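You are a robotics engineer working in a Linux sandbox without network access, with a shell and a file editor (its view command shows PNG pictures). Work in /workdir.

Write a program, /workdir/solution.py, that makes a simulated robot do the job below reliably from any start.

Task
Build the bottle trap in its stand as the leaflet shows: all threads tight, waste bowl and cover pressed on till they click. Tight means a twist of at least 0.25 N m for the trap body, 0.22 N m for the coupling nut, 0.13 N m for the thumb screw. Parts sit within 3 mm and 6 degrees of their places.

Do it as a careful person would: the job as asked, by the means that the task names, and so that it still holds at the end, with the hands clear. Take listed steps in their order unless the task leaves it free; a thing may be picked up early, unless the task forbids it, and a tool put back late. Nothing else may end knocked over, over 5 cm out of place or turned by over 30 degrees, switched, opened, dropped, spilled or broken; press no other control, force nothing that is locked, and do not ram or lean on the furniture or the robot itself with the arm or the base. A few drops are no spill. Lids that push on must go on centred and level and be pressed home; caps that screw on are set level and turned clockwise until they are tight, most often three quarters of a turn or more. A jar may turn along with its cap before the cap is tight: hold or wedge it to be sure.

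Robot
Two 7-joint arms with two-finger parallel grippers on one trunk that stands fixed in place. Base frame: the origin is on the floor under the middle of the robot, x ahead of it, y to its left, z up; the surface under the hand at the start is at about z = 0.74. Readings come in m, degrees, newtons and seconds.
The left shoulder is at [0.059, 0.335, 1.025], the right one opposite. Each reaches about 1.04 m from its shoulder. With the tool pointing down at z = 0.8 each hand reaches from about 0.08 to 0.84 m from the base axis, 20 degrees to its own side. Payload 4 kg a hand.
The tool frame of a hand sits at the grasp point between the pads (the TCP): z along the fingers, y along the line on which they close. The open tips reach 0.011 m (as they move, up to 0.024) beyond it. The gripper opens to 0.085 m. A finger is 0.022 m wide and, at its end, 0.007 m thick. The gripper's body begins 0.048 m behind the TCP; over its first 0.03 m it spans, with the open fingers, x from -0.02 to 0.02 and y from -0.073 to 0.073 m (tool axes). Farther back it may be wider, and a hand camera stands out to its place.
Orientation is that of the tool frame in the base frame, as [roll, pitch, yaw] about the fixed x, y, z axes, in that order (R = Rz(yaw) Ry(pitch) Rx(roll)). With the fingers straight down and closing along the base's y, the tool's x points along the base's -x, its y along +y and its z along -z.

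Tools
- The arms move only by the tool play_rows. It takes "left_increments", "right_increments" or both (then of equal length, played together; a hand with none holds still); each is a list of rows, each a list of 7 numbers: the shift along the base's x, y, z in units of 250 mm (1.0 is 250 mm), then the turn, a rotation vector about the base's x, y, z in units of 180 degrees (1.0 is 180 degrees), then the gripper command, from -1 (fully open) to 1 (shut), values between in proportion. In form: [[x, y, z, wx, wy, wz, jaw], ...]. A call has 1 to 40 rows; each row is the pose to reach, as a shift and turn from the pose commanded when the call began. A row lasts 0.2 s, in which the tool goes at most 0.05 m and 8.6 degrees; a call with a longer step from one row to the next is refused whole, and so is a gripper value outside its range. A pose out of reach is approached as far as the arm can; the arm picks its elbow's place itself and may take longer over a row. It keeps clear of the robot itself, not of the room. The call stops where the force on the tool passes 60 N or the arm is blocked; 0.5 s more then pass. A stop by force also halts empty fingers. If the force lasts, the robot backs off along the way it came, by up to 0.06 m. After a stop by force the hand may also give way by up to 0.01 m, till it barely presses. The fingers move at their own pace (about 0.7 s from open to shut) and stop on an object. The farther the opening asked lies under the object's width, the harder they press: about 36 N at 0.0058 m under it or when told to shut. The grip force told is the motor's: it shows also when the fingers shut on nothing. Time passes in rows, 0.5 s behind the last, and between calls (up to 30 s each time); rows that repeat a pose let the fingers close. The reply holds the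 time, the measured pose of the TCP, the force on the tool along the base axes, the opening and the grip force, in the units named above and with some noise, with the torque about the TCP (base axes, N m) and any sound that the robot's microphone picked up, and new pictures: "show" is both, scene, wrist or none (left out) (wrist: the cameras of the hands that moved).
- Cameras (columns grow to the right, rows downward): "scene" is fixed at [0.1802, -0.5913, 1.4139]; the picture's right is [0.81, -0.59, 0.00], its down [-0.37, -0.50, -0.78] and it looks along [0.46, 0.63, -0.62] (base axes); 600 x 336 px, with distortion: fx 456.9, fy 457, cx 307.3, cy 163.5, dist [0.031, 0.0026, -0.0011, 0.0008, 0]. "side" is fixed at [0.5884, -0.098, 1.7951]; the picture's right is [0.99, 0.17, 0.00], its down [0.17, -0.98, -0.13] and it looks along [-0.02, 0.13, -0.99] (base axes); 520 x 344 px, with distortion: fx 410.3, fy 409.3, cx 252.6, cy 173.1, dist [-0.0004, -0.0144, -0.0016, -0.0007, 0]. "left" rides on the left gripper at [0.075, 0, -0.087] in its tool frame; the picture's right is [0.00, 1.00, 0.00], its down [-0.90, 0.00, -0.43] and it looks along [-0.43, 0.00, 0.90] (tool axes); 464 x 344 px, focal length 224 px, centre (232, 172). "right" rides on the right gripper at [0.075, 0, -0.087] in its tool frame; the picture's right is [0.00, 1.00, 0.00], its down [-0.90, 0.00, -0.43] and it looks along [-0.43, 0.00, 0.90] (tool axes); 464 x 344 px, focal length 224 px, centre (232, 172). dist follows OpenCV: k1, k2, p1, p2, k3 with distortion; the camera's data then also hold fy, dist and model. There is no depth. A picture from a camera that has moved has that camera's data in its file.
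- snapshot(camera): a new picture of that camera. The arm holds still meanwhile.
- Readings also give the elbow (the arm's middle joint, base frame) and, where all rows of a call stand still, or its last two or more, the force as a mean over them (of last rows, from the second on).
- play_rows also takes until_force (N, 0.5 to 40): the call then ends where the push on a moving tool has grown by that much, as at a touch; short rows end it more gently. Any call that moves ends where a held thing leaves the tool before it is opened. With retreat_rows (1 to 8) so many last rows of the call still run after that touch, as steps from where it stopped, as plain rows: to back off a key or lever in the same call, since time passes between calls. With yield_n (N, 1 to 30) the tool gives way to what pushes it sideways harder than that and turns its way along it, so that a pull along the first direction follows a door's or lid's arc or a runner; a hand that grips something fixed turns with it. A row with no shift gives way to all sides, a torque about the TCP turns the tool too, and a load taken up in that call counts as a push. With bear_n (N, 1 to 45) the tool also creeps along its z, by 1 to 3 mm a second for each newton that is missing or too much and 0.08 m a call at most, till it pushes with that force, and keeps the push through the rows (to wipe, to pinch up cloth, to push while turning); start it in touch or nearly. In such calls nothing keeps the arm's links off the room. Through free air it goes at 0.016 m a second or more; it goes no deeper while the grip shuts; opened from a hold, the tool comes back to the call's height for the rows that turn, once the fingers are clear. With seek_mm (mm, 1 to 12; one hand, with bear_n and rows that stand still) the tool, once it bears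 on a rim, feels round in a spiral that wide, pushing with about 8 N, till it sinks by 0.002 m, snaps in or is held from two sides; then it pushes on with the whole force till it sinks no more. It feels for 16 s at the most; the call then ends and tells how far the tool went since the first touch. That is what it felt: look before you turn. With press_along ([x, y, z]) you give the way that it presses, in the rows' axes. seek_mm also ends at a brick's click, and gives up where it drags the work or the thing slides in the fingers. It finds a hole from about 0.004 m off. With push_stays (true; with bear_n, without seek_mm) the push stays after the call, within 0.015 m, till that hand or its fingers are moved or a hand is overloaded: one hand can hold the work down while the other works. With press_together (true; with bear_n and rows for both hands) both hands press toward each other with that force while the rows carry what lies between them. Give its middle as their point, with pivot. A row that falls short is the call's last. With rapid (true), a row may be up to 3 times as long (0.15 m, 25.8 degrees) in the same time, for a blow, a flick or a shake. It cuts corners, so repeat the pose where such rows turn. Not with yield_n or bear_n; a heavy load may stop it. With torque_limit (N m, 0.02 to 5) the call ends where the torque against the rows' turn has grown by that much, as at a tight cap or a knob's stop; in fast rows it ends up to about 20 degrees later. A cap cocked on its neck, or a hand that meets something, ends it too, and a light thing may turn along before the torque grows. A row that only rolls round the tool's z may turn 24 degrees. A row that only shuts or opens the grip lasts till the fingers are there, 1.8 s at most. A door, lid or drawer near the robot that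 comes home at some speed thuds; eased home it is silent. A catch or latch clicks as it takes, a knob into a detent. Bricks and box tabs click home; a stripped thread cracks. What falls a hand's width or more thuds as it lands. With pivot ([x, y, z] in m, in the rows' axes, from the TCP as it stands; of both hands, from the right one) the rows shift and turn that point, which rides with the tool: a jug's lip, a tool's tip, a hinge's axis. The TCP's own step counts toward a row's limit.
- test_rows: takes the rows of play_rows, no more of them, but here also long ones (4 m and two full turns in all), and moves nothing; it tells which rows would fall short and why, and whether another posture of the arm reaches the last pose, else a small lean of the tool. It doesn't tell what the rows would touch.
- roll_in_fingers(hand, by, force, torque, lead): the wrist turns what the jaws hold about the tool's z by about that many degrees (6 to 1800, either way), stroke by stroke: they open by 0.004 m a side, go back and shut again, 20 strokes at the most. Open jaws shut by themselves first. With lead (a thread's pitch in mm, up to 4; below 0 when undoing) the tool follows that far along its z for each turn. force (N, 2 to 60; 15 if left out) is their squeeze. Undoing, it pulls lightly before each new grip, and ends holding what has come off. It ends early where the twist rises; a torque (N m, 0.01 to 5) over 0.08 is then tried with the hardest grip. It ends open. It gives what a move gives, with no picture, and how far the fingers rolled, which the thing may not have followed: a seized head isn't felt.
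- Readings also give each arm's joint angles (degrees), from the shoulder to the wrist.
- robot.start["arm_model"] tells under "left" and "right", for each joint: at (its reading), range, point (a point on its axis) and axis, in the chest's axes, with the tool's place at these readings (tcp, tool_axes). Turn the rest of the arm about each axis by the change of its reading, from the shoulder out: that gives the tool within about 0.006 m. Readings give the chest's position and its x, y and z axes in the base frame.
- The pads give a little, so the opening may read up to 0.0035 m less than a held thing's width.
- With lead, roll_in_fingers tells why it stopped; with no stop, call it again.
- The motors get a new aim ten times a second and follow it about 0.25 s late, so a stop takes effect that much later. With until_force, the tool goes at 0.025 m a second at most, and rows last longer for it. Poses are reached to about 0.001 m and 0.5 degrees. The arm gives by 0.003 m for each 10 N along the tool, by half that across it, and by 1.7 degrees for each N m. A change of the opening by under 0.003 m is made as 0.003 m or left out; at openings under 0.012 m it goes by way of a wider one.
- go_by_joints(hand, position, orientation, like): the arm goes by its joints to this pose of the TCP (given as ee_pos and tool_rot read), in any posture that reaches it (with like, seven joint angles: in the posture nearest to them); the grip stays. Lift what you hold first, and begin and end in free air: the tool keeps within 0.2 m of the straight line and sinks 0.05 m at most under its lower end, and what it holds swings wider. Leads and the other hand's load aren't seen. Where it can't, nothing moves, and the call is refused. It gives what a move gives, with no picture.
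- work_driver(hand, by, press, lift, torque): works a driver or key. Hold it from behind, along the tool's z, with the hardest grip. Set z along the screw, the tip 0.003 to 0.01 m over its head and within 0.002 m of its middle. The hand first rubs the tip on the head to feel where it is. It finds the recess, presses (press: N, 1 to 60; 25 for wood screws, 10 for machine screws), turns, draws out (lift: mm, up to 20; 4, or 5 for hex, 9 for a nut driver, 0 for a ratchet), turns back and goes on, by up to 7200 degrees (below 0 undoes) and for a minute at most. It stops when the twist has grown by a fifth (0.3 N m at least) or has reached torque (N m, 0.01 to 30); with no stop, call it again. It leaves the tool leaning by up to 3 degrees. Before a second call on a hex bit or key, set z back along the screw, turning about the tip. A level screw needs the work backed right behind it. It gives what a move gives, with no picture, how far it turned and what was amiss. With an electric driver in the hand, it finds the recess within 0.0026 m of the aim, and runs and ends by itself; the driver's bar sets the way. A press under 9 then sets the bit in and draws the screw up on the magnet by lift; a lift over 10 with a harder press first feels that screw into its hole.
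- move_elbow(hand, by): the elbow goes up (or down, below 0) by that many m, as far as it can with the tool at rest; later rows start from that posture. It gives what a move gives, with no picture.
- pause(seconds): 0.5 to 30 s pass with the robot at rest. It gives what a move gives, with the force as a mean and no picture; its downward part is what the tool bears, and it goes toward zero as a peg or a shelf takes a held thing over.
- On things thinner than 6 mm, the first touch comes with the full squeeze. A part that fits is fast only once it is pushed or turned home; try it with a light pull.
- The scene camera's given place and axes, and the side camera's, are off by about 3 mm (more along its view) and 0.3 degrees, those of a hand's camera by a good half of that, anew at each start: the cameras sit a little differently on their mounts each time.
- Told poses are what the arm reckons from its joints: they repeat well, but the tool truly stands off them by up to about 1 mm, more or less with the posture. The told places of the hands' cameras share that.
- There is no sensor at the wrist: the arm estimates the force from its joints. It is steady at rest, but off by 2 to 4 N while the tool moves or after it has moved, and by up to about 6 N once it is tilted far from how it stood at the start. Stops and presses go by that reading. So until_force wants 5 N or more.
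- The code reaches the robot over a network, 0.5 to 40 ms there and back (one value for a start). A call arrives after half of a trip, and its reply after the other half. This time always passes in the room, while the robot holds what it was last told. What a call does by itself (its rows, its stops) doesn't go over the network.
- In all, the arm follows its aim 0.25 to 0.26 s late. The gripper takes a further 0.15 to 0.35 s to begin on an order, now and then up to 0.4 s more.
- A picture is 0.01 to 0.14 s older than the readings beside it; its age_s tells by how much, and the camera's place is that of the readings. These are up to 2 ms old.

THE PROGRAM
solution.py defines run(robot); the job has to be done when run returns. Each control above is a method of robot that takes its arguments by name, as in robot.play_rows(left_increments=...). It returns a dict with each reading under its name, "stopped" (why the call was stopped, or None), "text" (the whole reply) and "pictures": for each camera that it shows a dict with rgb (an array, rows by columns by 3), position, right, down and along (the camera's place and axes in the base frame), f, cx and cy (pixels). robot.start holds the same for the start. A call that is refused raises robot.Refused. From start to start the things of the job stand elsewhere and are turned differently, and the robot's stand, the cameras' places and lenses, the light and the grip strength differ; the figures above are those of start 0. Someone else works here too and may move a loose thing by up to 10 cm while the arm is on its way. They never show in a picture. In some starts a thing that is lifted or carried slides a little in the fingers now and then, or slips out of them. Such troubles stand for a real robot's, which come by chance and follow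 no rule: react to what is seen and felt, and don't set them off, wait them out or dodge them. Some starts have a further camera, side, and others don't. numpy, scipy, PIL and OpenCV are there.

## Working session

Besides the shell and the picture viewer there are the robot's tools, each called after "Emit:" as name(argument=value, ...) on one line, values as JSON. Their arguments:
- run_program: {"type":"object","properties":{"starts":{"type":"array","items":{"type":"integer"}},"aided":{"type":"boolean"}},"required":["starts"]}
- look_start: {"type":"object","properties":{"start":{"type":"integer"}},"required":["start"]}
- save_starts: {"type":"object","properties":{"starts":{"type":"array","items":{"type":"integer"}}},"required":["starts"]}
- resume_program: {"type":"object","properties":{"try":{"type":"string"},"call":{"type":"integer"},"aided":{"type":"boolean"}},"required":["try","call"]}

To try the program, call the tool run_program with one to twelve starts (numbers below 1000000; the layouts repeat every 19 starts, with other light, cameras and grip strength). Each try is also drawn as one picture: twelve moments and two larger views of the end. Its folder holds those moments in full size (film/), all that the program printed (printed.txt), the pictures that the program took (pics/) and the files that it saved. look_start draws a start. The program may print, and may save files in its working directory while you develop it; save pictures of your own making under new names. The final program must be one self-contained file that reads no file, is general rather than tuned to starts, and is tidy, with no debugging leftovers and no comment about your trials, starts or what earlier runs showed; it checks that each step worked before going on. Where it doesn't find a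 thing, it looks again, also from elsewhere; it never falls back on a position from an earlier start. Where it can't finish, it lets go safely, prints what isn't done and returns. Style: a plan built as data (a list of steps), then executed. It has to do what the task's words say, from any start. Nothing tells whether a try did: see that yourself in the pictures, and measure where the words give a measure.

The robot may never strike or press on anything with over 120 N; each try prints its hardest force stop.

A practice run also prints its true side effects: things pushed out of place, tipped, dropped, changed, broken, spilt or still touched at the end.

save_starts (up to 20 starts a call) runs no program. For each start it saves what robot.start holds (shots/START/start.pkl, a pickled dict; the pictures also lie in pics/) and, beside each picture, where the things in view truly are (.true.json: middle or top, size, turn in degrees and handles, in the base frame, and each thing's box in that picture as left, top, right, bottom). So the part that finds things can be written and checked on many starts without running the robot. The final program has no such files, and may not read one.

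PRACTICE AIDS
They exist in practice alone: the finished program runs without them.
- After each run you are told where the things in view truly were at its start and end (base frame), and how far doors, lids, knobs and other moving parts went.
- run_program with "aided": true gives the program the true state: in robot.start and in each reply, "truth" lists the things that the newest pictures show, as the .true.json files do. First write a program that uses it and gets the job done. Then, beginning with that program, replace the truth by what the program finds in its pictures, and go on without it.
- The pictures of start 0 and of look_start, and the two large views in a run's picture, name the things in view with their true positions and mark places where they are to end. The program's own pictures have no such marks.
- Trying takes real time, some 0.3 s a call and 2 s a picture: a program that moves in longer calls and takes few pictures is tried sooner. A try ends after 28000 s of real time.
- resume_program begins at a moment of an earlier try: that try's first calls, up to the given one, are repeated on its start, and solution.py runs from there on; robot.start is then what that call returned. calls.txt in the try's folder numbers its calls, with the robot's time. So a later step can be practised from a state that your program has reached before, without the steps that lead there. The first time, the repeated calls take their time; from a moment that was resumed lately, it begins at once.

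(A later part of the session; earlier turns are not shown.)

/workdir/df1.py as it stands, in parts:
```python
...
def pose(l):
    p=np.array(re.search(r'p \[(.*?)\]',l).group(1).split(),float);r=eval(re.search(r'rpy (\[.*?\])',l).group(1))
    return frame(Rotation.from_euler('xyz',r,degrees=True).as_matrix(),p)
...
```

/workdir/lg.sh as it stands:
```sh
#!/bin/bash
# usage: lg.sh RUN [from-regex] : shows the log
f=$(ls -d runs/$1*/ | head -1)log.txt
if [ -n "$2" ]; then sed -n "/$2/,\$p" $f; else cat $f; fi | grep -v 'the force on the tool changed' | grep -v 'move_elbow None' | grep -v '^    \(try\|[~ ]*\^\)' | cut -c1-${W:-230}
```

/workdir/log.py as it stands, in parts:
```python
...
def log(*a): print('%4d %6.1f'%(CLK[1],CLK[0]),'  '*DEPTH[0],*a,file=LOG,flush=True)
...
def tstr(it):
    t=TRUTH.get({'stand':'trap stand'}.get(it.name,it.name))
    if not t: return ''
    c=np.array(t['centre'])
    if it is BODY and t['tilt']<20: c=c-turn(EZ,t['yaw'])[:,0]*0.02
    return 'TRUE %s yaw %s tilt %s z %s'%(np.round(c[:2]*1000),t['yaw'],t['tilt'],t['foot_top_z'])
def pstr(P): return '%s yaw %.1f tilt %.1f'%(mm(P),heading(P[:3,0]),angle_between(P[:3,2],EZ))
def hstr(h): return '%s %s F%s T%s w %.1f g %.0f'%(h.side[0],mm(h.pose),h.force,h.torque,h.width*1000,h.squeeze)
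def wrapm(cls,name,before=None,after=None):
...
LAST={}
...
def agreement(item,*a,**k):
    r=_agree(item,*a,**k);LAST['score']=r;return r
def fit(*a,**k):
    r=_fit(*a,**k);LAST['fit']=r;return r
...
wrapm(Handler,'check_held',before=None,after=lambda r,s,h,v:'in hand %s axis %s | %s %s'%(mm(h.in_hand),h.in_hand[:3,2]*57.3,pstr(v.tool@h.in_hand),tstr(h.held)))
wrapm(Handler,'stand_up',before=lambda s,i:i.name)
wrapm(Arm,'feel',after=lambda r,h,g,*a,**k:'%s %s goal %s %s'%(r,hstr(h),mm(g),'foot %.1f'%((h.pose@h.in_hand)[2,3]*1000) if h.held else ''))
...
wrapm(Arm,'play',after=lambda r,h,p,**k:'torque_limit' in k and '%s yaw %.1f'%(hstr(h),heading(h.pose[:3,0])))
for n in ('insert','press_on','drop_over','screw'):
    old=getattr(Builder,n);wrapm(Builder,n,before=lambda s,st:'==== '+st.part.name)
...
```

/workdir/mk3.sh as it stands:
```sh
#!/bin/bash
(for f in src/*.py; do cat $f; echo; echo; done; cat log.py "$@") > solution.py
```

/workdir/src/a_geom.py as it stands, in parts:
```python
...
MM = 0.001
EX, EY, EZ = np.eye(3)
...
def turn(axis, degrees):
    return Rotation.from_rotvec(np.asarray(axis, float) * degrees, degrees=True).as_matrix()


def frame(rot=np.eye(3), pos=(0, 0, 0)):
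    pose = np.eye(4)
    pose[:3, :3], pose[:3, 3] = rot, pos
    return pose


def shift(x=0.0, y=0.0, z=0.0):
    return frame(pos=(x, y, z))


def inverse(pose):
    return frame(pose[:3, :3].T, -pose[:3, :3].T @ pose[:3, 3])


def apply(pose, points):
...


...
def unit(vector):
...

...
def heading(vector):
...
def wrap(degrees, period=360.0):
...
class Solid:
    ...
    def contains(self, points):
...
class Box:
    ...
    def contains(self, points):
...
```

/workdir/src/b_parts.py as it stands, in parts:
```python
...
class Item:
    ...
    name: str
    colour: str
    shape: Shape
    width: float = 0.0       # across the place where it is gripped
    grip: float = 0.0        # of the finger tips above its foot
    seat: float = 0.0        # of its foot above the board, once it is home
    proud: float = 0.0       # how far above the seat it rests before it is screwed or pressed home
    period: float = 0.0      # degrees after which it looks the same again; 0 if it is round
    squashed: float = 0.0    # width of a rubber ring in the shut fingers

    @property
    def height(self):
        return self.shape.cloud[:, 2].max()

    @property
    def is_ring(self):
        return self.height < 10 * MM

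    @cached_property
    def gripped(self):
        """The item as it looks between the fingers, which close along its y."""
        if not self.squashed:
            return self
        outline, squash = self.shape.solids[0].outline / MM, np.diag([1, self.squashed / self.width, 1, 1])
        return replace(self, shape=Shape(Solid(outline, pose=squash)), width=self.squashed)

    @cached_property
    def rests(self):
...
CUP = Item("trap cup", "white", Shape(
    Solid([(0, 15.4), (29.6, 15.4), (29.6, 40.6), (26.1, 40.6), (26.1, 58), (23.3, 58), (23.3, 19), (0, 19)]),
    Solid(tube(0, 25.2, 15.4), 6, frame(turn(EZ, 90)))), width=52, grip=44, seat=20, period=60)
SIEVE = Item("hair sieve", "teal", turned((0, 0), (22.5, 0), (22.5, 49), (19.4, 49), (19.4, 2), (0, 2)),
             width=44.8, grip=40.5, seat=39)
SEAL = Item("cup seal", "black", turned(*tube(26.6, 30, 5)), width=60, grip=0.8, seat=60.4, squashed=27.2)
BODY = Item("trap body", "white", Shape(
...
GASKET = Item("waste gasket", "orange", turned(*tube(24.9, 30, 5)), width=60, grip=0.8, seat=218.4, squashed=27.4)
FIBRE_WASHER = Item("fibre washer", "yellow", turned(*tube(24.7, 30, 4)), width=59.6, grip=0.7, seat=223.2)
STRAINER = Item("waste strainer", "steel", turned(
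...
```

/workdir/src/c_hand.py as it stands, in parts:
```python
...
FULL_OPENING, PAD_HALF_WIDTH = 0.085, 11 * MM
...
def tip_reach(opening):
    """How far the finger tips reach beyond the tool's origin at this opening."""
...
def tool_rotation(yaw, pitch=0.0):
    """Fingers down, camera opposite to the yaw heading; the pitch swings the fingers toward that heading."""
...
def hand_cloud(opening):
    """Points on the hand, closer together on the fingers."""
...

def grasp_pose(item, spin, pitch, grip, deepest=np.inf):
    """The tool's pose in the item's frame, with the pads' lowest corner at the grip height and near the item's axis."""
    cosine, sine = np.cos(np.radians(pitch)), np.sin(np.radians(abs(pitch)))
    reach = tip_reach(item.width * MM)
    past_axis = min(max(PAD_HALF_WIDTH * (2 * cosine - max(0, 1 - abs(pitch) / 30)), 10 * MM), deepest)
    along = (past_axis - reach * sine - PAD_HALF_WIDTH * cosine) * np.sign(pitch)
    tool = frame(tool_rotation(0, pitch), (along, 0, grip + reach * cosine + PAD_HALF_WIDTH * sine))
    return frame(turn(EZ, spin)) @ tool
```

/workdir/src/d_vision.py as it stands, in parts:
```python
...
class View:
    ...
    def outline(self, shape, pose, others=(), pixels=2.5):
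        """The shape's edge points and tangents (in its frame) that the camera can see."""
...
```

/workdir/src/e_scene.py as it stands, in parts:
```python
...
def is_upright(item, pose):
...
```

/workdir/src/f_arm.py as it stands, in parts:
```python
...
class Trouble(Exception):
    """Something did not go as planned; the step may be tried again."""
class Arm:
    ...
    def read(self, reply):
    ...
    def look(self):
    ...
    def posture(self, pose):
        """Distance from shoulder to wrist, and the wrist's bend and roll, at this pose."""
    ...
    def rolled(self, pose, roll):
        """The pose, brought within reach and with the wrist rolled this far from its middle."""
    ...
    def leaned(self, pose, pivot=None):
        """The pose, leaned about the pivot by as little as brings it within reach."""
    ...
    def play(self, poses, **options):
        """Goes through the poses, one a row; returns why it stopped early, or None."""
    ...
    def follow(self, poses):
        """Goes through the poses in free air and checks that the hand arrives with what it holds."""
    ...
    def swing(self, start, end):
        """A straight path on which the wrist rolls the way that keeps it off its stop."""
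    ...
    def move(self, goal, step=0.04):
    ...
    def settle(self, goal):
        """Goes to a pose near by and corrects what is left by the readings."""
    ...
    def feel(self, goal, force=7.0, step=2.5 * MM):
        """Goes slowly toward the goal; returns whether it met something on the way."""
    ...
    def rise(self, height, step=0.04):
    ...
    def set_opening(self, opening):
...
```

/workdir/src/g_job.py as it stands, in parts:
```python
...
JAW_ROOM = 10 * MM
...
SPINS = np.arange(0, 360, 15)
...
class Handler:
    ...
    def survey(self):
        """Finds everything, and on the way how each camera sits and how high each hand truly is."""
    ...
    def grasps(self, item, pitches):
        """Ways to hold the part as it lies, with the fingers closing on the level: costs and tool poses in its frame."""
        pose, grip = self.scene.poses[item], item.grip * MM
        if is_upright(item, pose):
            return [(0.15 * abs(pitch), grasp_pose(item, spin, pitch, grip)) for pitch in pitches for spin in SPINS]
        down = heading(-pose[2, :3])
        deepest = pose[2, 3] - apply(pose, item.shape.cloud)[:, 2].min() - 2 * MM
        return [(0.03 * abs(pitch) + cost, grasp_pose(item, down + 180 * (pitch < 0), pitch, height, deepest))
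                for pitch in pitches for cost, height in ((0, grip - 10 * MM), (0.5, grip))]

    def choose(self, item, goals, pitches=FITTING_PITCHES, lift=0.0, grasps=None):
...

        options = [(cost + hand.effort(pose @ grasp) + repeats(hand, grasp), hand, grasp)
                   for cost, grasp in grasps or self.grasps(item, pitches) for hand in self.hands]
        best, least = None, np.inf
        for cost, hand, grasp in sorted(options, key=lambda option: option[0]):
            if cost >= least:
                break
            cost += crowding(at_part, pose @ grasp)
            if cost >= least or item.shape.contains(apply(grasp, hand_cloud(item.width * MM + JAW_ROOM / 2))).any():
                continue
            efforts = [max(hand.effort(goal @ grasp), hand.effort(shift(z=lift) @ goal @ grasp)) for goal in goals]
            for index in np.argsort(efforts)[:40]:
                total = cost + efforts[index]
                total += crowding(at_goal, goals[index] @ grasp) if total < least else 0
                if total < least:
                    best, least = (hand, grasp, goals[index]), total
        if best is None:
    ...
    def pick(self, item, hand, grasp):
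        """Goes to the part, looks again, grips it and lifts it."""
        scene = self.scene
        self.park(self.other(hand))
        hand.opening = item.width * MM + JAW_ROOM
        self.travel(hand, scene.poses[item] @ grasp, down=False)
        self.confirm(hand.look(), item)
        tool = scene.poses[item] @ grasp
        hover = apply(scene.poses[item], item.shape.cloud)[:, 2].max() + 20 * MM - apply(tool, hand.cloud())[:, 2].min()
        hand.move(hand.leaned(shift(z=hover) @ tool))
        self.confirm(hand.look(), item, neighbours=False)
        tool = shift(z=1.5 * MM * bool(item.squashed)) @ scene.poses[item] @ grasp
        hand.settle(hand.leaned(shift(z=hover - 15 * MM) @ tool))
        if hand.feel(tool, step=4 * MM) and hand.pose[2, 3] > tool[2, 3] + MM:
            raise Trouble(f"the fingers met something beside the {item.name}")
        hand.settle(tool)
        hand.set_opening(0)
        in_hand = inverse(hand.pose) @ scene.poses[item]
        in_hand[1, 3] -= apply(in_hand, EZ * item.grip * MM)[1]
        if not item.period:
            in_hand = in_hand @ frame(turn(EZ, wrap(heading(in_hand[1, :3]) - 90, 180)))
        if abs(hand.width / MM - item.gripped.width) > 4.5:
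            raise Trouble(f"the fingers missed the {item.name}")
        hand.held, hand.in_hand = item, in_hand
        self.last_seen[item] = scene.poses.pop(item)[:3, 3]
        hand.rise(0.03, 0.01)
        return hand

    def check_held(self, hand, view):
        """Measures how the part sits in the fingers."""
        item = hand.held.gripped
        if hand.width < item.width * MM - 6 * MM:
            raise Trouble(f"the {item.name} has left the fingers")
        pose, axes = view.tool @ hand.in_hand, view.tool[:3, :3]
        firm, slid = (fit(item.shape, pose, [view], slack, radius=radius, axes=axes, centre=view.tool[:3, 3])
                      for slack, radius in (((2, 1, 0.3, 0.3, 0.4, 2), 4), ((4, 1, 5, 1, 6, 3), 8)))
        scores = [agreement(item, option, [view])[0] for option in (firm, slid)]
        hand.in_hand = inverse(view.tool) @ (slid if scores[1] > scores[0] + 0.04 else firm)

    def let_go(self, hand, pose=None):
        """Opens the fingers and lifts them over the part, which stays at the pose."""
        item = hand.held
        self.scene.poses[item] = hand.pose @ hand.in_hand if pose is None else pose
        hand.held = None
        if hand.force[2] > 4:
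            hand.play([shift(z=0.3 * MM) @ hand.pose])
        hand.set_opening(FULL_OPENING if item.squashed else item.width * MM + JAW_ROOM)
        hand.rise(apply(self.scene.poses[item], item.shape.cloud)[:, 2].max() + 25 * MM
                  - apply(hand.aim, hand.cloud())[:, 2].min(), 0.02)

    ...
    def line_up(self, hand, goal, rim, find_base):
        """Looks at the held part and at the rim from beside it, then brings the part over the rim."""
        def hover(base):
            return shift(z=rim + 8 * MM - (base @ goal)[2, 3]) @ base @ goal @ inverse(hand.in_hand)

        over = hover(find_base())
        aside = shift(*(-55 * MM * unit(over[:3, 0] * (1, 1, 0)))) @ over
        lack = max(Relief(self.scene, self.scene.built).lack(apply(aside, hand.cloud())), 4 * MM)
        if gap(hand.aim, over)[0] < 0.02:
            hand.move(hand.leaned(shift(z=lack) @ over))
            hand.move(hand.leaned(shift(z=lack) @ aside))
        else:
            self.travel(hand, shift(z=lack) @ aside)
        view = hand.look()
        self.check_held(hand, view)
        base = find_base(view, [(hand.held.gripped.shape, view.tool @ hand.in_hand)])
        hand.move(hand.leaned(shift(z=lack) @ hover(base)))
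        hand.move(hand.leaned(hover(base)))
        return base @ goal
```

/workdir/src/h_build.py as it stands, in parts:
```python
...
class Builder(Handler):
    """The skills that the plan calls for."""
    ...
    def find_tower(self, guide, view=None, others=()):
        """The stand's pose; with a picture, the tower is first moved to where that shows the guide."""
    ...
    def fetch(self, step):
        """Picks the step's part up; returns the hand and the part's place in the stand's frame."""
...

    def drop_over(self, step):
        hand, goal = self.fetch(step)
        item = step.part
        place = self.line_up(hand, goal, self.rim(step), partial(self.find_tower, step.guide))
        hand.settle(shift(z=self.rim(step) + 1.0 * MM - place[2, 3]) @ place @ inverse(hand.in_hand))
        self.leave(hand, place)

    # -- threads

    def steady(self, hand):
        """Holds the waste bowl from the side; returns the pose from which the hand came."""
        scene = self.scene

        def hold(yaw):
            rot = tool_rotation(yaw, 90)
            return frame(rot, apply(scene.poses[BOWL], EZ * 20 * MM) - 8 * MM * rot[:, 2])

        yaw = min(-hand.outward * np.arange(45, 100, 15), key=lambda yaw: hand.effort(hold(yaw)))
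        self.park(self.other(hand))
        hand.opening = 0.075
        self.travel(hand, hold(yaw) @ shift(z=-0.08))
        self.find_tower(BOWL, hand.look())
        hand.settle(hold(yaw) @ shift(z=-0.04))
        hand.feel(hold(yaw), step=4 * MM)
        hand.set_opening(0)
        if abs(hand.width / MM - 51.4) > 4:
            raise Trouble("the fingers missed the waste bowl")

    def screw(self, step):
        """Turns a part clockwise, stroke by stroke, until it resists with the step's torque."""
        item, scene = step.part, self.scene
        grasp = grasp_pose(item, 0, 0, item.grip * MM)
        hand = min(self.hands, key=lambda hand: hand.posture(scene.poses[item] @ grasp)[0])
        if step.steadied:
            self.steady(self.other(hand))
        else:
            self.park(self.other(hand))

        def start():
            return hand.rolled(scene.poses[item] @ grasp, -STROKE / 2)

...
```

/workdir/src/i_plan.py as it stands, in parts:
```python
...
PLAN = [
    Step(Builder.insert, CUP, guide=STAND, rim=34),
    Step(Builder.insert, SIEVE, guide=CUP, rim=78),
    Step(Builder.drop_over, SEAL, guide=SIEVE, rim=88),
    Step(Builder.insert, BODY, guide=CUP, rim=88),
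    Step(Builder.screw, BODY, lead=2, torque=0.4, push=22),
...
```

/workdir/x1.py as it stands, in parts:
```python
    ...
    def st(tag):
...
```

```bash
cd /workdir; python3 - <<'E'
p='src/g_job.py';s=open(p).read()
s=s.replace("tool = shift(z=1.5 * MM * bool(item.squashed)) @ scene.poses[item] @ grasp","tool = scene.poses[item] @ grasp")
s=s.replace('''        if is_upright(item, pose):
            return [(0.15 * abs(pitch), grasp_pose(item, spin, pitch, grip)) for pitch in pitches for spin in SPINS]
''','''        if is_upright(item, pose):
            across_rails = item.is_ring * (np.abs((self.scene.board[:3, 0] @ pose[:3, :3]) @ turn_all(SPINS)) > 0.6)
            return [(0.15 * abs(pitch) + 6 * across, grasp_pose(item, spin, pitch, grip))
                    for pitch in pitches for spin, across in zip(SPINS, across_rails)]
''').replace('''            across_rails = item.is_ring * (np.abs((self.scene.board[:3, 0] @ pose[:3, :3]) @ turn_all(SPINS)) > 0.6)
''','''            to_rails = wrap(heading(pose[:3, 1]) + SPINS - heading(self.scene.board[:3, 0]), 180)
            across_rails = item.is_ring * (np.abs(to_rails) > 38)
''')
s=s.replace('''raise Trouble(f"the fingers missed the {item.name}")''','''raise Trouble(f"the fingers missed the {item.name} ({hand.width / MM:.0f} mm)")''')
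open(p,'w').write(s)
p='src/b_parts.py';s=open(p).read()
s=s.replace(" grip=0.8,","").replace(" grip=0.7,","")
open(p,'w').write(s)
E
./mk3.sh
```

```text
(no output)
```

Emit:
run_program(starts=[7], aided=true)

```text
start 7: the program ran to its end; ended at 203 s after 139 calls; force stops 0; side effects: none; picture: runs/034_start7/film.png
truly, at the start (base frame, m): trap cup middle [0.461, 0.131, 0.785], turned -90.0 degrees; hair sieve middle [0.46, 0.032, 0.78], turned -22.0 degrees; cup seal middle [0.641, 0.131, 0.765], turned -90.0 degrees; dip pipe middle [0.551, 0.221, 0.819], turned -90.0 degrees; pipe washer middle [0.461, 0.221, 0.766], turned -90.0 degrees; slip ring middle [0.461, 0.306, 0.765], turned -90.0 degrees; waste gasket middle [0.551, -0.129, 0.765], turned -90.0 degrees; fibre washer middle [0.641, -0.129, 0.765], turned -90.0 degrees; waste strainer middle [0.478, -0.285, 0.765], turned -161.0 degrees; trap body middle [0.641, 0.241, 0.794], turned 90.0 degrees; coupling nut middle [0.544, 0.335, 0.77], turned 14.0 degrees; waste bowl middle [0.461, -0.129, 0.78], turned -90.0 degrees; thumb screw middle [0.492, -0.203, 0.765], turned -143.0 degrees; waste cover middle [0.59, -0.21, 0.765], turned 71.0 degrees; trap stand middle [0.586, 0.001, 0.773], turned -90.0 degrees; trap parts board middle [0.546, 0.001, 0.759], turned -90.0 degrees
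truly, at the end (base frame, m): trap cup middle [0.586, 0.001, 0.805], turned -90.0 degrees; hair sieve middle [0.586, 0.0, 0.819], turned 10.0 degrees; cup seal middle [0.587, 0.001, 0.827], turned -1.0 degrees; dip pipe middle [0.551, 0.221, 0.819], turned -90.0 degrees; pipe washer middle [0.461, 0.221, 0.766], turned -90.0 degrees; slip ring middle [0.461, 0.306, 0.765], turned -90.0 degrees; waste gasket middle [0.551, -0.129, 0.765], turned -90.0 degrees; fibre washer middle [0.641, -0.129, 0.765], turned -90.0 degrees; waste strainer middle [0.478, -0.285, 0.765], turned -161.0 degrees; trap body middle [0.641, 0.241, 0.794], turned 90.0 degrees; coupling nut middle [0.544, 0.335, 0.77], turned 14.0 degrees; waste bowl middle [0.461, -0.129, 0.78], turned -90.0 degrees; thumb screw middle [0.494, -0.205, 0.765], turned -54.0 degrees; waste cover middle [0.59, -0.21, 0.765], turned 71.0 degrees; trap stand middle [0.586, 0.001, 0.773], turned -90.0 degrees; trap parts board middle [0.546, 0.001, 0.759], turned -90.0 degrees
truly, parts that move: brown mailer left inner wall turns from 90 (shut) to 0 (open) degrees: 0 at the start, 0 to 0 on the way, 0 at the end; brown mailer left front ear turns from 90 (shut) to 0 (open) degrees: -0 at the start, -0 to -0 on the way, -0 at the end
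EXC Trouble('the cup seal does not sit right')
```

```bash
cd /workdir; ./lg.sh 034 '==== cup seal' | head -120
```

```text
 108  172.6  drop_over ==== cup seal
 108  172.6    choose: left pitch 0 posture [ 0.62 58.06 40.9 ] -> [ 0.64 65.66 -2.63]
 111  176.8      confirm: 0.47/0.52 [640.3 130.1 763. ] yaw -0.2 tilt 0.1 TRUE [641. 131.] yaw -90.0 tilt 0 z [0.763, 0.768]
 114  179.0      confirm: 0.54/0.52 [639.7 130.6 763. ] yaw -0.2 tilt 0.1 TRUE [641. 131.] yaw -90.0 tilt 0 z [0.763, 0.768]
 119  182.9      feel: False l [640.  131.5 781.8] F[-1.6 -1.8  1.2] T[ 0.36 -0.21  0.18] w 70.0 g 0 goal [639.7 130.6 782. ] 
 125  189.2    pick: l [639.2 130.1 813. ] F[-0.3 -0.8 -0.7] T[ 0.09 -0.13  0.06] w 26.8 g 36
 129  195.3    check_held: in hand [-1.7  0.4 23.7] axis [  0.41  -0.09 -57.3 ] | [537.2 -28.9 856.8] yaw 30.0 tilt 0.0 TRUE [538. -28.] yaw -3.0 tilt 0 z [0.856, 0.862]
 129  195.3    find_tower: hair sieve 0.83 [585.9  -1.1 795. ] yaw 0.2 tilt 0.0 TRUE [586.   0.] yaw 10.0 tilt 0 z [0.795, 0.844]
 139  203.2    inspect: False 0.38 [585.5  -0.9 815.5] yaw 30.0 tilt 4.5 vs [585.9  -1.1 816.4] TRUE [587.   1.] yaw -1.0 tilt 12 z [0.816, 0.837]
 139  203.2  Traceback (most recent call last):
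  File "solution.py", line 1569, in run
  File "solution.py", line 1493, in run
    step.skill(builder, step)
  File "solution.py", line 1530, in g
  File "solution.py", line 1377, in drop_over
    self.leave(hand, place)
  File "solution.py", line 1352, in leave
    raise Trouble(f"the {item.name} does not sit right")
<run_path>.Trouble: the cup seal does not sit right
```

```bash
cd /workdir; python3 - <<'E'
p='src/h_build.py';s=open(p).read()
a=s.index("    def drop_over");b=s.index("    # -- threads")
s=s[:a]+'''    def drop_over(self, step):
        """Lets a rubber ring spring open just above the rim, and pushes it down wherever it stays hanging."""
        hand, goal = self.fetch(step)
        item, rim = step.part, self.rim(step)
        place = self.line_up(hand, goal, rim, partial(self.find_tower, step.guide))
        hand.settle(shift(z=rim + 1.0 * MM - place[2, 3]) @ place @ inverse(hand.in_hand))
        self.let_go(hand)
        for _ in range(6):
            pose = self.find_ring(hand, step)
            if apply(pose, item.shape.cloud)[:, 2].max() < self.seat(item)[2, 3] + item.height + 2 * MM:
                self.scene.poses[item] = self.seat(item)
                return self.scene.built.append(item)
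            self.tamp(hand, step, heading(-pose[:3, 2]))
        raise Trouble(f"the {item.name} stays hanging")

    def find_ring(self, hand, step):
        """How a rubber ring sits on the tower, from pictures to two sides."""
        item, scene = step.part, self.scene
        scene.poses.pop(item, None)
        views = [hand.look()]
        roll = hand.posture(hand.aim)[2]
        hand.follow(hand.swing(hand.aim, hand.rolled(hand.aim, roll - np.copysign(130, roll))))
        views.append(hand.look())
        self.find_tower(step.guide, views[-1])
        seat, others, options = self.seat(item), scene.others(), []
        radius, travel = item.width / 2 * MM, self.rim(step) - seat[2, 3]
        for tilt, side in [(0, 0), *itertools.product((5, 11, 19, 30), range(0, 360, 30))]:
            rot = turn(EZ, side) @ turn(EY, tilt)
            pose = seat @ frame(rot, radius * (rot[:, 0] * (1, 1, -1) - 2 * rot[:, 0] * (1, 1, 0) + turn(EZ, side)[:, 0]))
            moves = np.outer(np.arange(0, max(travel - 2 * radius * abs(rot[2, 0]), 0) + 3 * MM, 2 * MM), EZ)
            scores = agreement(item, pose, views, others, moves)
            options.append((scores.max(), shift(*moves[scores.argmax()]) @ pose))
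        poses = [fit(item.shape, pose, views, (1, 1, 2, 3, 3, 0.1), others)
                 for _, pose in sorted(options, key=lambda option: -option[0])[:3]]
        score, pose = max(((agreement(item, pose, views, others)[0], pose) for pose in poses), key=lambda find: find[0])
        if score < 0.2:
            raise Trouble(f"the {item.name} is not on the tower")
        return pose

    def tamp(self, hand, step, high_side):
        """Slides the fingers down on both sides of the rim, one of them on the ring's high side."""
        item, opening = step.part, 2 * step.part.shape.solids[0].outline[0, 0] + 0.6 * MM
        grasps = [self.seat(item) @ frame(tool_rotation(high_side - heading(self.scene.stand[:3, 0]) + side),
                                          EZ * (item.height + tip_reach(opening))) for side in (90, -90)]
        tool, clear = min(grasps, key=hand.effort), self.rim(step) - self.seat(item)[2, 3] + 8 * MM
        hand.opening = opening
        hand.follow(hand.swing(hand.aim, hand.leaned(shift(z=clear + 10 * MM) @ tool)))
        hand.settle(hand.leaned(shift(z=clear) @ tool))
        hand.feel(shift(z=-20 * MM) @ tool, 25, 3 * MM)
        hand.play([shift(z=MM) @ hand.pose])
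        hand.set_opening(opening + 20 * MM)
        hand.move(hand.leaned(shift(z=clear + 15 * MM) @ tool), 0.02)

'''+s[b:]
open(p,'w').write(s)
p='src/i_plan.py';s=open(p).read()
s=s.replace("SEAL, guide=SIEVE","SEAL, guide=CUP")
open(p,'w').write(s)
p='log.py';s=open(p).read()
s=s.replace("for n in ('insert'","wrapm(Builder,'find_ring',after=lambda r,s,h,st:'%.2f %s high side %.0f top %.1f %s'%(LAST['score'][0],pstr(r),heading(-r[:3,2]),apply(r,st.part.shape.cloud)[:,2].max()*1000,tstr(st.part)))\nfor n in ('insert'")
open(p,'w').write(s)
E
./mk3.sh
```

```text
(no output)
```

Emit:
run_program(starts=[7], aided=true)

```text
start 7: the program ran to its end; ended at 230 s after 157 calls; force stops 0; side effects: none; picture: runs/035_start7/film.png
truly, at the start (base frame, m): trap cup middle [0.461, 0.131, 0.785], turned -90.0 degrees; hair sieve middle [0.46, 0.032, 0.78], turned -22.0 degrees; cup seal middle [0.641, 0.131, 0.765], turned -90.0 degrees; dip pipe middle [0.551, 0.221, 0.819], turned -90.0 degrees; pipe washer middle [0.461, 0.221, 0.766], turned -90.0 degrees; slip ring middle [0.461, 0.306, 0.765], turned -90.0 degrees; waste gasket middle [0.551, -0.129, 0.765], turned -90.0 degrees; fibre washer middle [0.641, -0.129, 0.765], turned -90.0 degrees; waste strainer middle [0.478, -0.285, 0.765], turned -161.0 degrees; trap body middle [0.641, 0.241, 0.794], turned 90.0 degrees; coupling nut middle [0.544, 0.335, 0.77], turned 14.0 degrees; waste bowl middle [0.461, -0.129, 0.78], turned -90.0 degrees; thumb screw middle [0.492, -0.203, 0.765], turned -143.0 degrees; waste cover middle [0.59, -0.21, 0.765], turned 71.0 degrees; trap stand middle [0.586, 0.001, 0.773], turned -90.0 degrees; trap parts board middle [0.546, 0.001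, 0.759], turned -90.0 degrees
truly, at the end (base frame, m): trap cup middle [0.586, 0.001, 0.805], turned -89.0 degrees; hair sieve middle [0.586, 0.002, 0.819], turned 10.0 degrees; cup seal middle [0.614, -0.022, 0.805], turned 31.0 degrees; dip pipe middle [0.551, 0.221, 0.819], turned -90.0 degrees; pipe washer middle [0.461, 0.221, 0.766], turned -90.0 degrees; slip ring middle [0.461, 0.306, 0.765], turned -90.0 degrees; waste gasket middle [0.551, -0.129, 0.765], turned -90.0 degrees; fibre washer middle [0.641, -0.129, 0.765], turned -90.0 degrees; waste strainer middle [0.478, -0.285, 0.765], turned -161.0 degrees; trap body middle [0.641, 0.241, 0.794], turned 90.0 degrees; coupling nut middle [0.544, 0.335, 0.77], turned 14.0 degrees; waste bowl middle [0.461, -0.129, 0.78], turned -90.0 degrees; thumb screw middle [0.494, -0.205, 0.765], turned -54.0 degrees; waste cover middle [0.59, -0.21, 0.765], turned 71.0 degrees; trap stand middle [0.586, 0.001, 0.773], turned -90.0 degrees; trap parts board middle [0.546, 0.001, 0.759], turned -90.0 degrees
truly, parts that move: brown mailer left inner wall turns from 90 (shut) to 0 (open) degrees: 0 at the start, 0 to 0 on the way, 0 at the end; brown mailer left front ear turns from 90 (shut) to 0 (open) degrees: -0 at the start, -0 to -0 on the way, -0 at the end
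EXC Trouble('the cup seal is not on the tower')
```

```bash
cd /workdir; ./lg.sh 035 '==== cup seal' | head -120
```

```text
 107  174.6  drop_over ==== cup seal
 107  174.6    choose: left pitch 0 posture [ 0.62 58.07 40.9 ] -> [ 0.64 65.71 -2.63]
 110  178.6      confirm: 0.47/0.52 [639.9 130.2 763. ] yaw -0.2 tilt 0.1 TRUE [641. 131.] yaw -90.0 tilt 0 z [0.763, 0.768]
 113  180.9      confirm: 0.56/0.52 [639.6 130.6 763. ] yaw -0.2 tilt 0.1 TRUE [641. 131.] yaw -90.0 tilt 0 z [0.763, 0.768]
 118  184.9      feel: False l [639.3 130.7 782.4] F[-1.3 -0.9  2.4] T[ 0.17 -0.16  0.09] w 70.4 g 0 goal [639.6 130.6 782. ] 
 124  190.6    pick: l [640.1 130.  813.1] F[-0.2  0.1 -0.2] T[0.03 0.04 0.1 ] w 26.8 g 36
 128  196.7    check_held: in hand [-2.5  0.6 24. ] axis [  0.26  -0.21 -57.3 ] | [538.8 -28.8 856.6] yaw 29.6 tilt 0.3 TRUE [540. -27.] yaw -3.0 tilt 0 z [0.857, 0.863]
 128  196.7    find_tower: trap cup 0.51 [587.   -0.3 776. ] yaw 60.3 tilt 0.0 TRUE [586.   1.] yaw -90.0 tilt 0 z [0.776, 0.834]
 142  210.3      find_tower: trap cup 0.50 [585.6   0.2 776. ] yaw 60.3 tilt 0.0 TRUE [586.   1.] yaw -90.0 tilt 0 z [0.776, 0.834]
 142  210.3    find_ring: 0.37 [588.6  -1.8 832.5] yaw -28.9 tilt 29.8 high side 148 top 851.7 TRUE [590.  -2.] yaw 6.0 tilt 33 z [0.809, 0.859]
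 148  219.6    feel: False l [587.7  -0.7 835.1] F[-3.  -0.3 21.3] T[0.25 0.29 0.05] w 56.0 g 7 goal [585.6   0.2 821.7] 
 157  229.5      find_tower: trap cup 0.48 [584.7  -0.  776. ] yaw 60.3 tilt 0.0 TRUE [586.   1.] yaw -89.0 tilt 0 z [0.776, 0.834]
 157  229.5  Traceback (most recent call last):
  File "solution.py", line 1616, in run
  File "solution.py", line 1539, in run
    step.skill(builder, step)
  File "solution.py", line 1576, in g
  File "solution.py", line 1380, in drop_over
    pose = self.find_ring(hand, step)
  File "solution.py", line 1576, in g
  File "solution.py", line 1408, in find_ring
    raise Trouble(f"the {item.name} is not on the tower")
<run_path>.Trouble: the cup seal is not on the tower
```

```bash
cd /workdir; ls runs/035_start7/pics | tail -12; python3 - <<'E'
import cv2,glob,numpy as np
fs=sorted(glob.glob('runs/035_start7/pics/*.png'))[-6:]
ims=[cv2.resize(cv2.imread(f)[60:260,110:350],None,fx=2.2,fy=2.2,interpolation=cv2.INTER_CUBIC)[::-1,::-1] for f in fs]
cv2.imwrite('v/a.png',np.vstack([np.hstack(ims[:3]),np.hstack(ims[3:])]))
E
```

```text
132_left.json
132_left.png
149_left.json
149_left.png
160_left.json
160_left.png
164_left.json
164_left.png
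176_left.json
176_left.png
180_left.json
180_left.png
```

View /workdir/v/a.png

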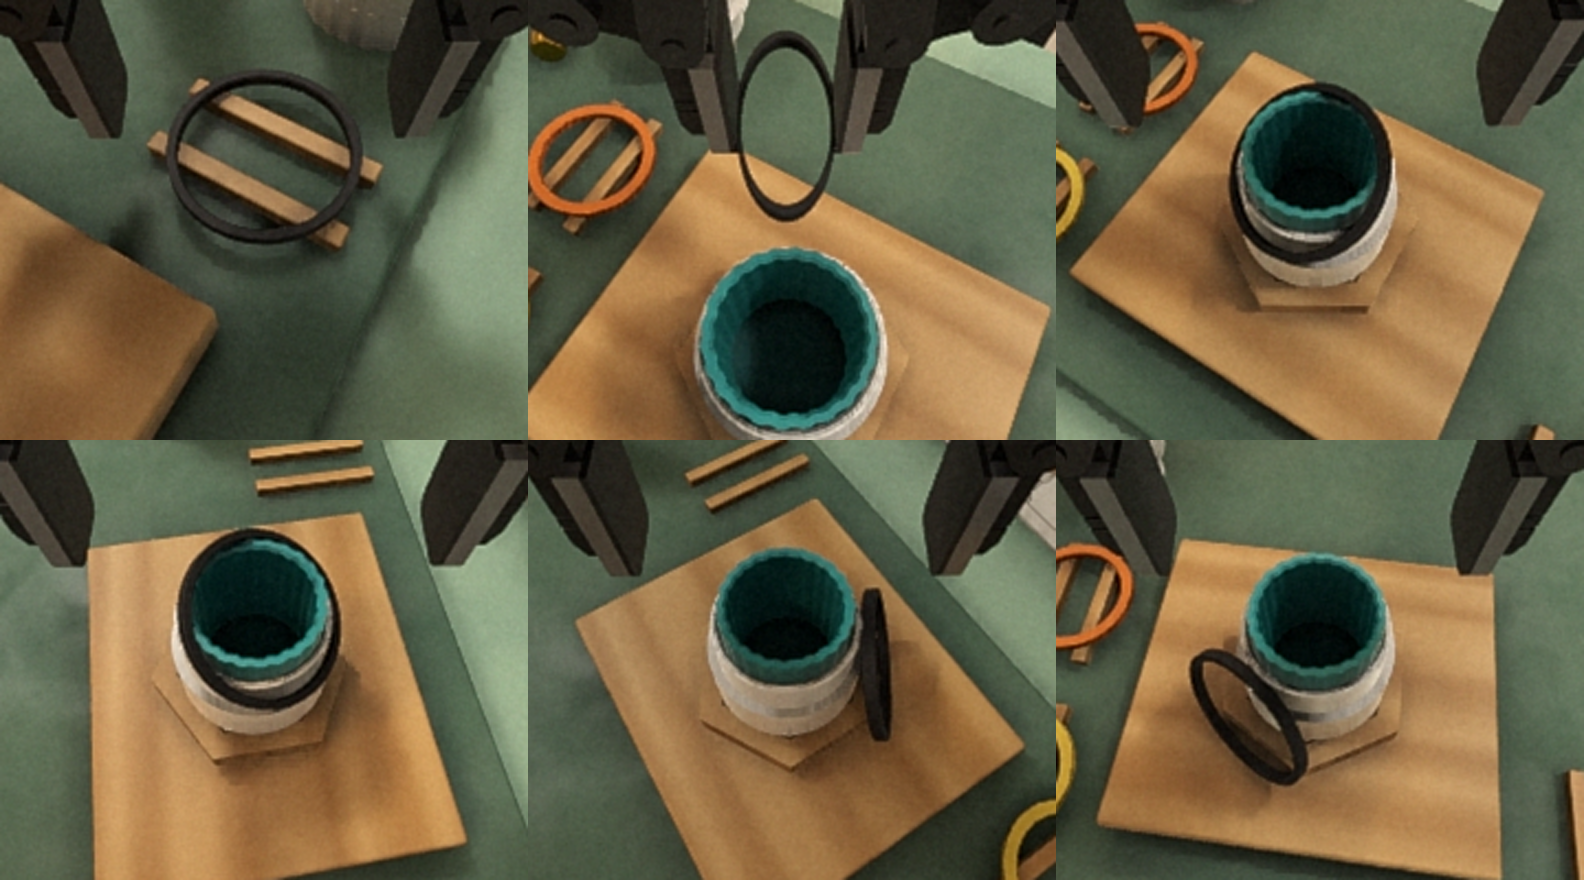

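```bash
cd /workdir; python3 - <<'E'
p='src/b_parts.py';s=open(p).read()
s=s.replace('''    squashed: float = 0.0    # width of a rubber ring in the shut fingers
''','''    wall: float = 0.0        # from its axis to between the fingers, for a rubber ring, which is taken by its wall
''')
a=s.index("    @cached_property\n    def gripped");b=s.index("    @cached_property\n    def rests")
s=s[:a]+s[b:]
s=s.replace("width=60, seat=60.4, squashed=27.2","width=5.8, grip=1.5, seat=60.4, wall=27.1")
s=s.replace("width=41, seat=144, squashed=19","width=8.2, grip=3.5, seat=144, wall=16.4")
s=s.replace("width=60, seat=218.4, squashed=27.4","width=7.7, grip=2, seat=218.4, wall=26.2")
open(p,'w').write(s)
p='src/c_hand.py';s=open(p).read()
a=s.index("def grasp_pose")
s=s[:a]+'''def grasp_pose(item, spin, pitch, grip, deepest=np.inf):
    """The tool's pose in the item's frame, with the pads' lowest corner at the grip height and near the item's axis."""
    cosine, sine = np.cos(np.radians(pitch)), np.sin(np.radians(abs(pitch)))
    reach = tip_reach(item.width * MM)
    past_axis = min(max(PAD_HALF_WIDTH * (2 * cosine - max(0, 1 - abs(pitch) / 30)), 10 * MM), deepest)
    along = (past_axis - reach * sine - PAD_HALF_WIDTH * cosine) * np.sign(pitch)
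    tool = frame(tool_rotation(0, pitch), (along, 0, grip + reach * cosine + PAD_HALF_WIDTH * sine))
    return frame(turn(EZ, spin)) @ tool


def pinch_pose(item, spin, pitch, side):
    """The tool's pose in a ring's frame, with the middle of the finger tips on its wall at the grip height."""
    tips = frame(tool_rotation(0, pitch), np.array([0, side * item.wall, item.grip]) * MM)
    return frame(turn(EZ, spin)) @ tips @ shift(z=-tip_reach(item.width * MM))
'''
open(p,'w').write(s)
p='src/g_job.py';s=open(p).read()
s=s.replace('''        if is_upright(item, pose):
            to_rails''','''        if item.wall:
            return [(0.4 * abs(pitch), pinch_pose(item, spin, pitch, side))
                    for pitch in pitches[:9] for spin in SPINS for side in (1, -1)]
        if is_upright(item, pose):
            to_rails''')
s=s.replace('''            if cost >= least or item.shape.contains(apply(grasp, hand_cloud(item.width * MM + JAW_ROOM / 2))).any():''','''            if cost >= least or item.shape.contains(apply(grasp, hand_cloud(item.width * MM + JAW_ROOM / 2))).any():''')
s=s.replace("in_hand[1, 3] -= apply(in_hand, EZ * item.grip * MM)[1]","in_hand[1, 3] += apply(inverse(grasp), EZ * item.grip * MM)[1] - apply(in_hand, EZ * item.grip * MM)[1]")
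s=s.replace('''        if not item.period:
            in_hand = in_hand @ frame(turn(EZ, wrap(heading(in_hand[1, :3]) - 90, 180)))
''','')
s=s.replace("if abs(hand.width / MM - item.gripped.width) > 4.5:","if abs(hand.width / MM + 1 - item.width) > 3.5:")
s=s.replace("item = hand.held.gripped\n        if hand.width < item.width * MM - 6 * MM:","item = hand.held\n        if hand.width < item.width * MM - 4.5 * MM:")
s=s.replace("FULL_OPENING if item.squashed else item.width","item.width").replace("hand.held.gripped.shape","hand.held.shape")
s=s.replace('''        aside = shift(*(-55 * MM * unit(over[:3, 0] * (1, 1, 0)))) @ over
''','''        aside = shift(*(-55 * MM * unit(over[:3, 0] * (1, 1, 0)))) @ over
''')
open(p,'w').write(s)
p='src/h_build.py';s=open(p).read()
s=s.replace('''        hand.settle(shift(z=rim + 1.0 * MM - place[2, 3]) @ place @ inverse(hand.in_hand))
''','''        tool = place @ inverse(hand.in_hand)
        tool = shift(z=rim + 0.5 * MM - apply(tool, hand_cloud(item.width * MM))[:, 2].min()) @ tool
        hand.settle(shift(z=(item.grip + 1.5) * MM) @ tool)
        hand.settle(tool)
''').replace("radius, travel = item.width / 2 * MM,","radius, travel = item.shape.reach,")
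s=s.replace('"""Lets a rubber ring spring open just above the rim, and pushes it down wherever it stays hanging."""','"""Lets a rubber ring go with the finger tips just above the rim, and pushes it down if it stays hanging."""')
open(p,'w').write(s)
p='log.py';s=open(p).read()
s=s.replace("wrapm(Handler,'stand_up'","wrapm(Handler,'let_go',before=lambda s,h,p=None:hstr(h)+' part '+pstr(h.pose@h.in_hand))\nwrapm(Handler,'stand_up'")
open(p,'w').write(s)
E
cat > x2.py <<'E'
def _run(robot):
    b=Builder(robot);b.survey()
    for st in PLAN[:2]: st.skill(b,st)
    st=PLAN[2];home=b.scene.poses[SEAL].copy()
    for k in range(8):
        st.skill(b,st)
        h=min(b.hands,key=lambda h:np.linalg.norm(h.pose[:3,3]-b.scene.stand[:3,3]));b.used_grips=[]
        R=h.aim[:3,:3];S=b.scene.stand[:3,3]
        def at(p,z,w): return frame(R,[p[0],p[1],z+tip_reach(w)])
        h.opening=0.075;h.move(at(S,0.87,0.06));h.settle(at(S,0.8168,0.06));h.set_opening(0.055);h.move(at(S,0.848,0.057),0.02);h.set_opening(0)
        if h.width<0.01: log('lost');return
        b.scene.built.remove(SEAL);del b.scene.poses[SEAL]
        h.move(at(S,0.9,0.03));h.move(h.leaned(at(home[:3,3],0.9,0.03)));h.move(h.leaned(at(home[:3,3],0.7645,0.027)));h.set_opening(0.085);h.rise(0.05);b.scene.poses[SEAL]=home.copy()
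E
./mk3.sh x2.py
```

```text
(no output)
```

Emit:
run_program(starts=[7], aided=true)

```text
start 7: the program ran to its end; ended at 180 s after 121 calls; force stops 0; side effects: st cup is still touched; picture: runs/036_start7/film.png
truly, at the start (base frame, m): trap cup middle [0.461, 0.131, 0.785], turned -90.0 degrees; hair sieve middle [0.46, 0.032, 0.78], turned -22.0 degrees; cup seal middle [0.641, 0.131, 0.765], turned -90.0 degrees; dip pipe middle [0.551, 0.221, 0.819], turned -90.0 degrees; pipe washer middle [0.461, 0.221, 0.766], turned -90.0 degrees; slip ring middle [0.461, 0.306, 0.765], turned -90.0 degrees; waste gasket middle [0.551, -0.129, 0.765], turned -90.0 degrees; fibre washer middle [0.641, -0.129, 0.765], turned -90.0 degrees; waste strainer middle [0.478, -0.285, 0.765], turned -161.0 degrees; trap body middle [0.641, 0.241, 0.794], turned 90.0 degrees; coupling nut middle [0.544, 0.335, 0.77], turned 14.0 degrees; waste bowl middle [0.461, -0.129, 0.78], turned -90.0 degrees; thumb screw middle [0.492, -0.203, 0.765], turned -143.0 degrees; waste cover middle [0.59, -0.21, 0.765], turned 71.0 degrees; trap stand middle [0.586, 0.001, 0.773], turned -90.0 degrees; trap parts board middle [0.546, 0.001, 0.759], turned -90.0 degrees
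truly, at the end (base frame, m): trap cup middle [0.588, 0.001, 0.822], turned -109.0 degrees; hair sieve middle [0.46, 0.032, 0.78], turned -22.0 degrees; cup seal middle [0.641, 0.131, 0.765], turned -90.0 degrees; dip pipe middle [0.551, 0.221, 0.819], turned -90.0 degrees; pipe washer middle [0.461, 0.221, 0.766], turned -90.0 degrees; slip ring middle [0.461, 0.306, 0.765], turned -90.0 degrees; waste gasket middle [0.551, -0.129, 0.765], turned -90.0 degrees; fibre washer middle [0.641, -0.129, 0.765], turned -90.0 degrees; waste strainer middle [0.478, -0.285, 0.765], turned -161.0 degrees; trap body middle [0.641, 0.241, 0.794], turned 90.0 degrees; coupling nut middle [0.544, 0.335, 0.77], turned 14.0 degrees; waste bowl middle [0.461, -0.129, 0.78], turned -90.0 degrees; thumb screw middle [0.494, -0.205, 0.765], turned -54.0 degrees; waste cover middle [0.59, -0.21, 0.765], turned 71.0 degrees; trap stand middle [0.586, 0.001, 0.773], turned -90.0 degrees; trap parts board middle [0.546, 0.001, 0.759], turned -90.0 degrees
truly, parts that move: brown mailer left inner wall turns from 90 (shut) to 0 (open) degrees: 0 at the start, 0 to 0 on the way, 0 at the end; brown mailer left front ear turns from 90 (shut) to 0 (open) degrees: -0 at the start, -0 to -0 on the way, -0 at the end
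EXC Trouble('the trap cup does not go in')
```

```bash
cd /workdir; ./lg.sh 036 '==== cup seal' | grep -v 'confirm\|feel: F'| head -120
```

```text
(no output)
```

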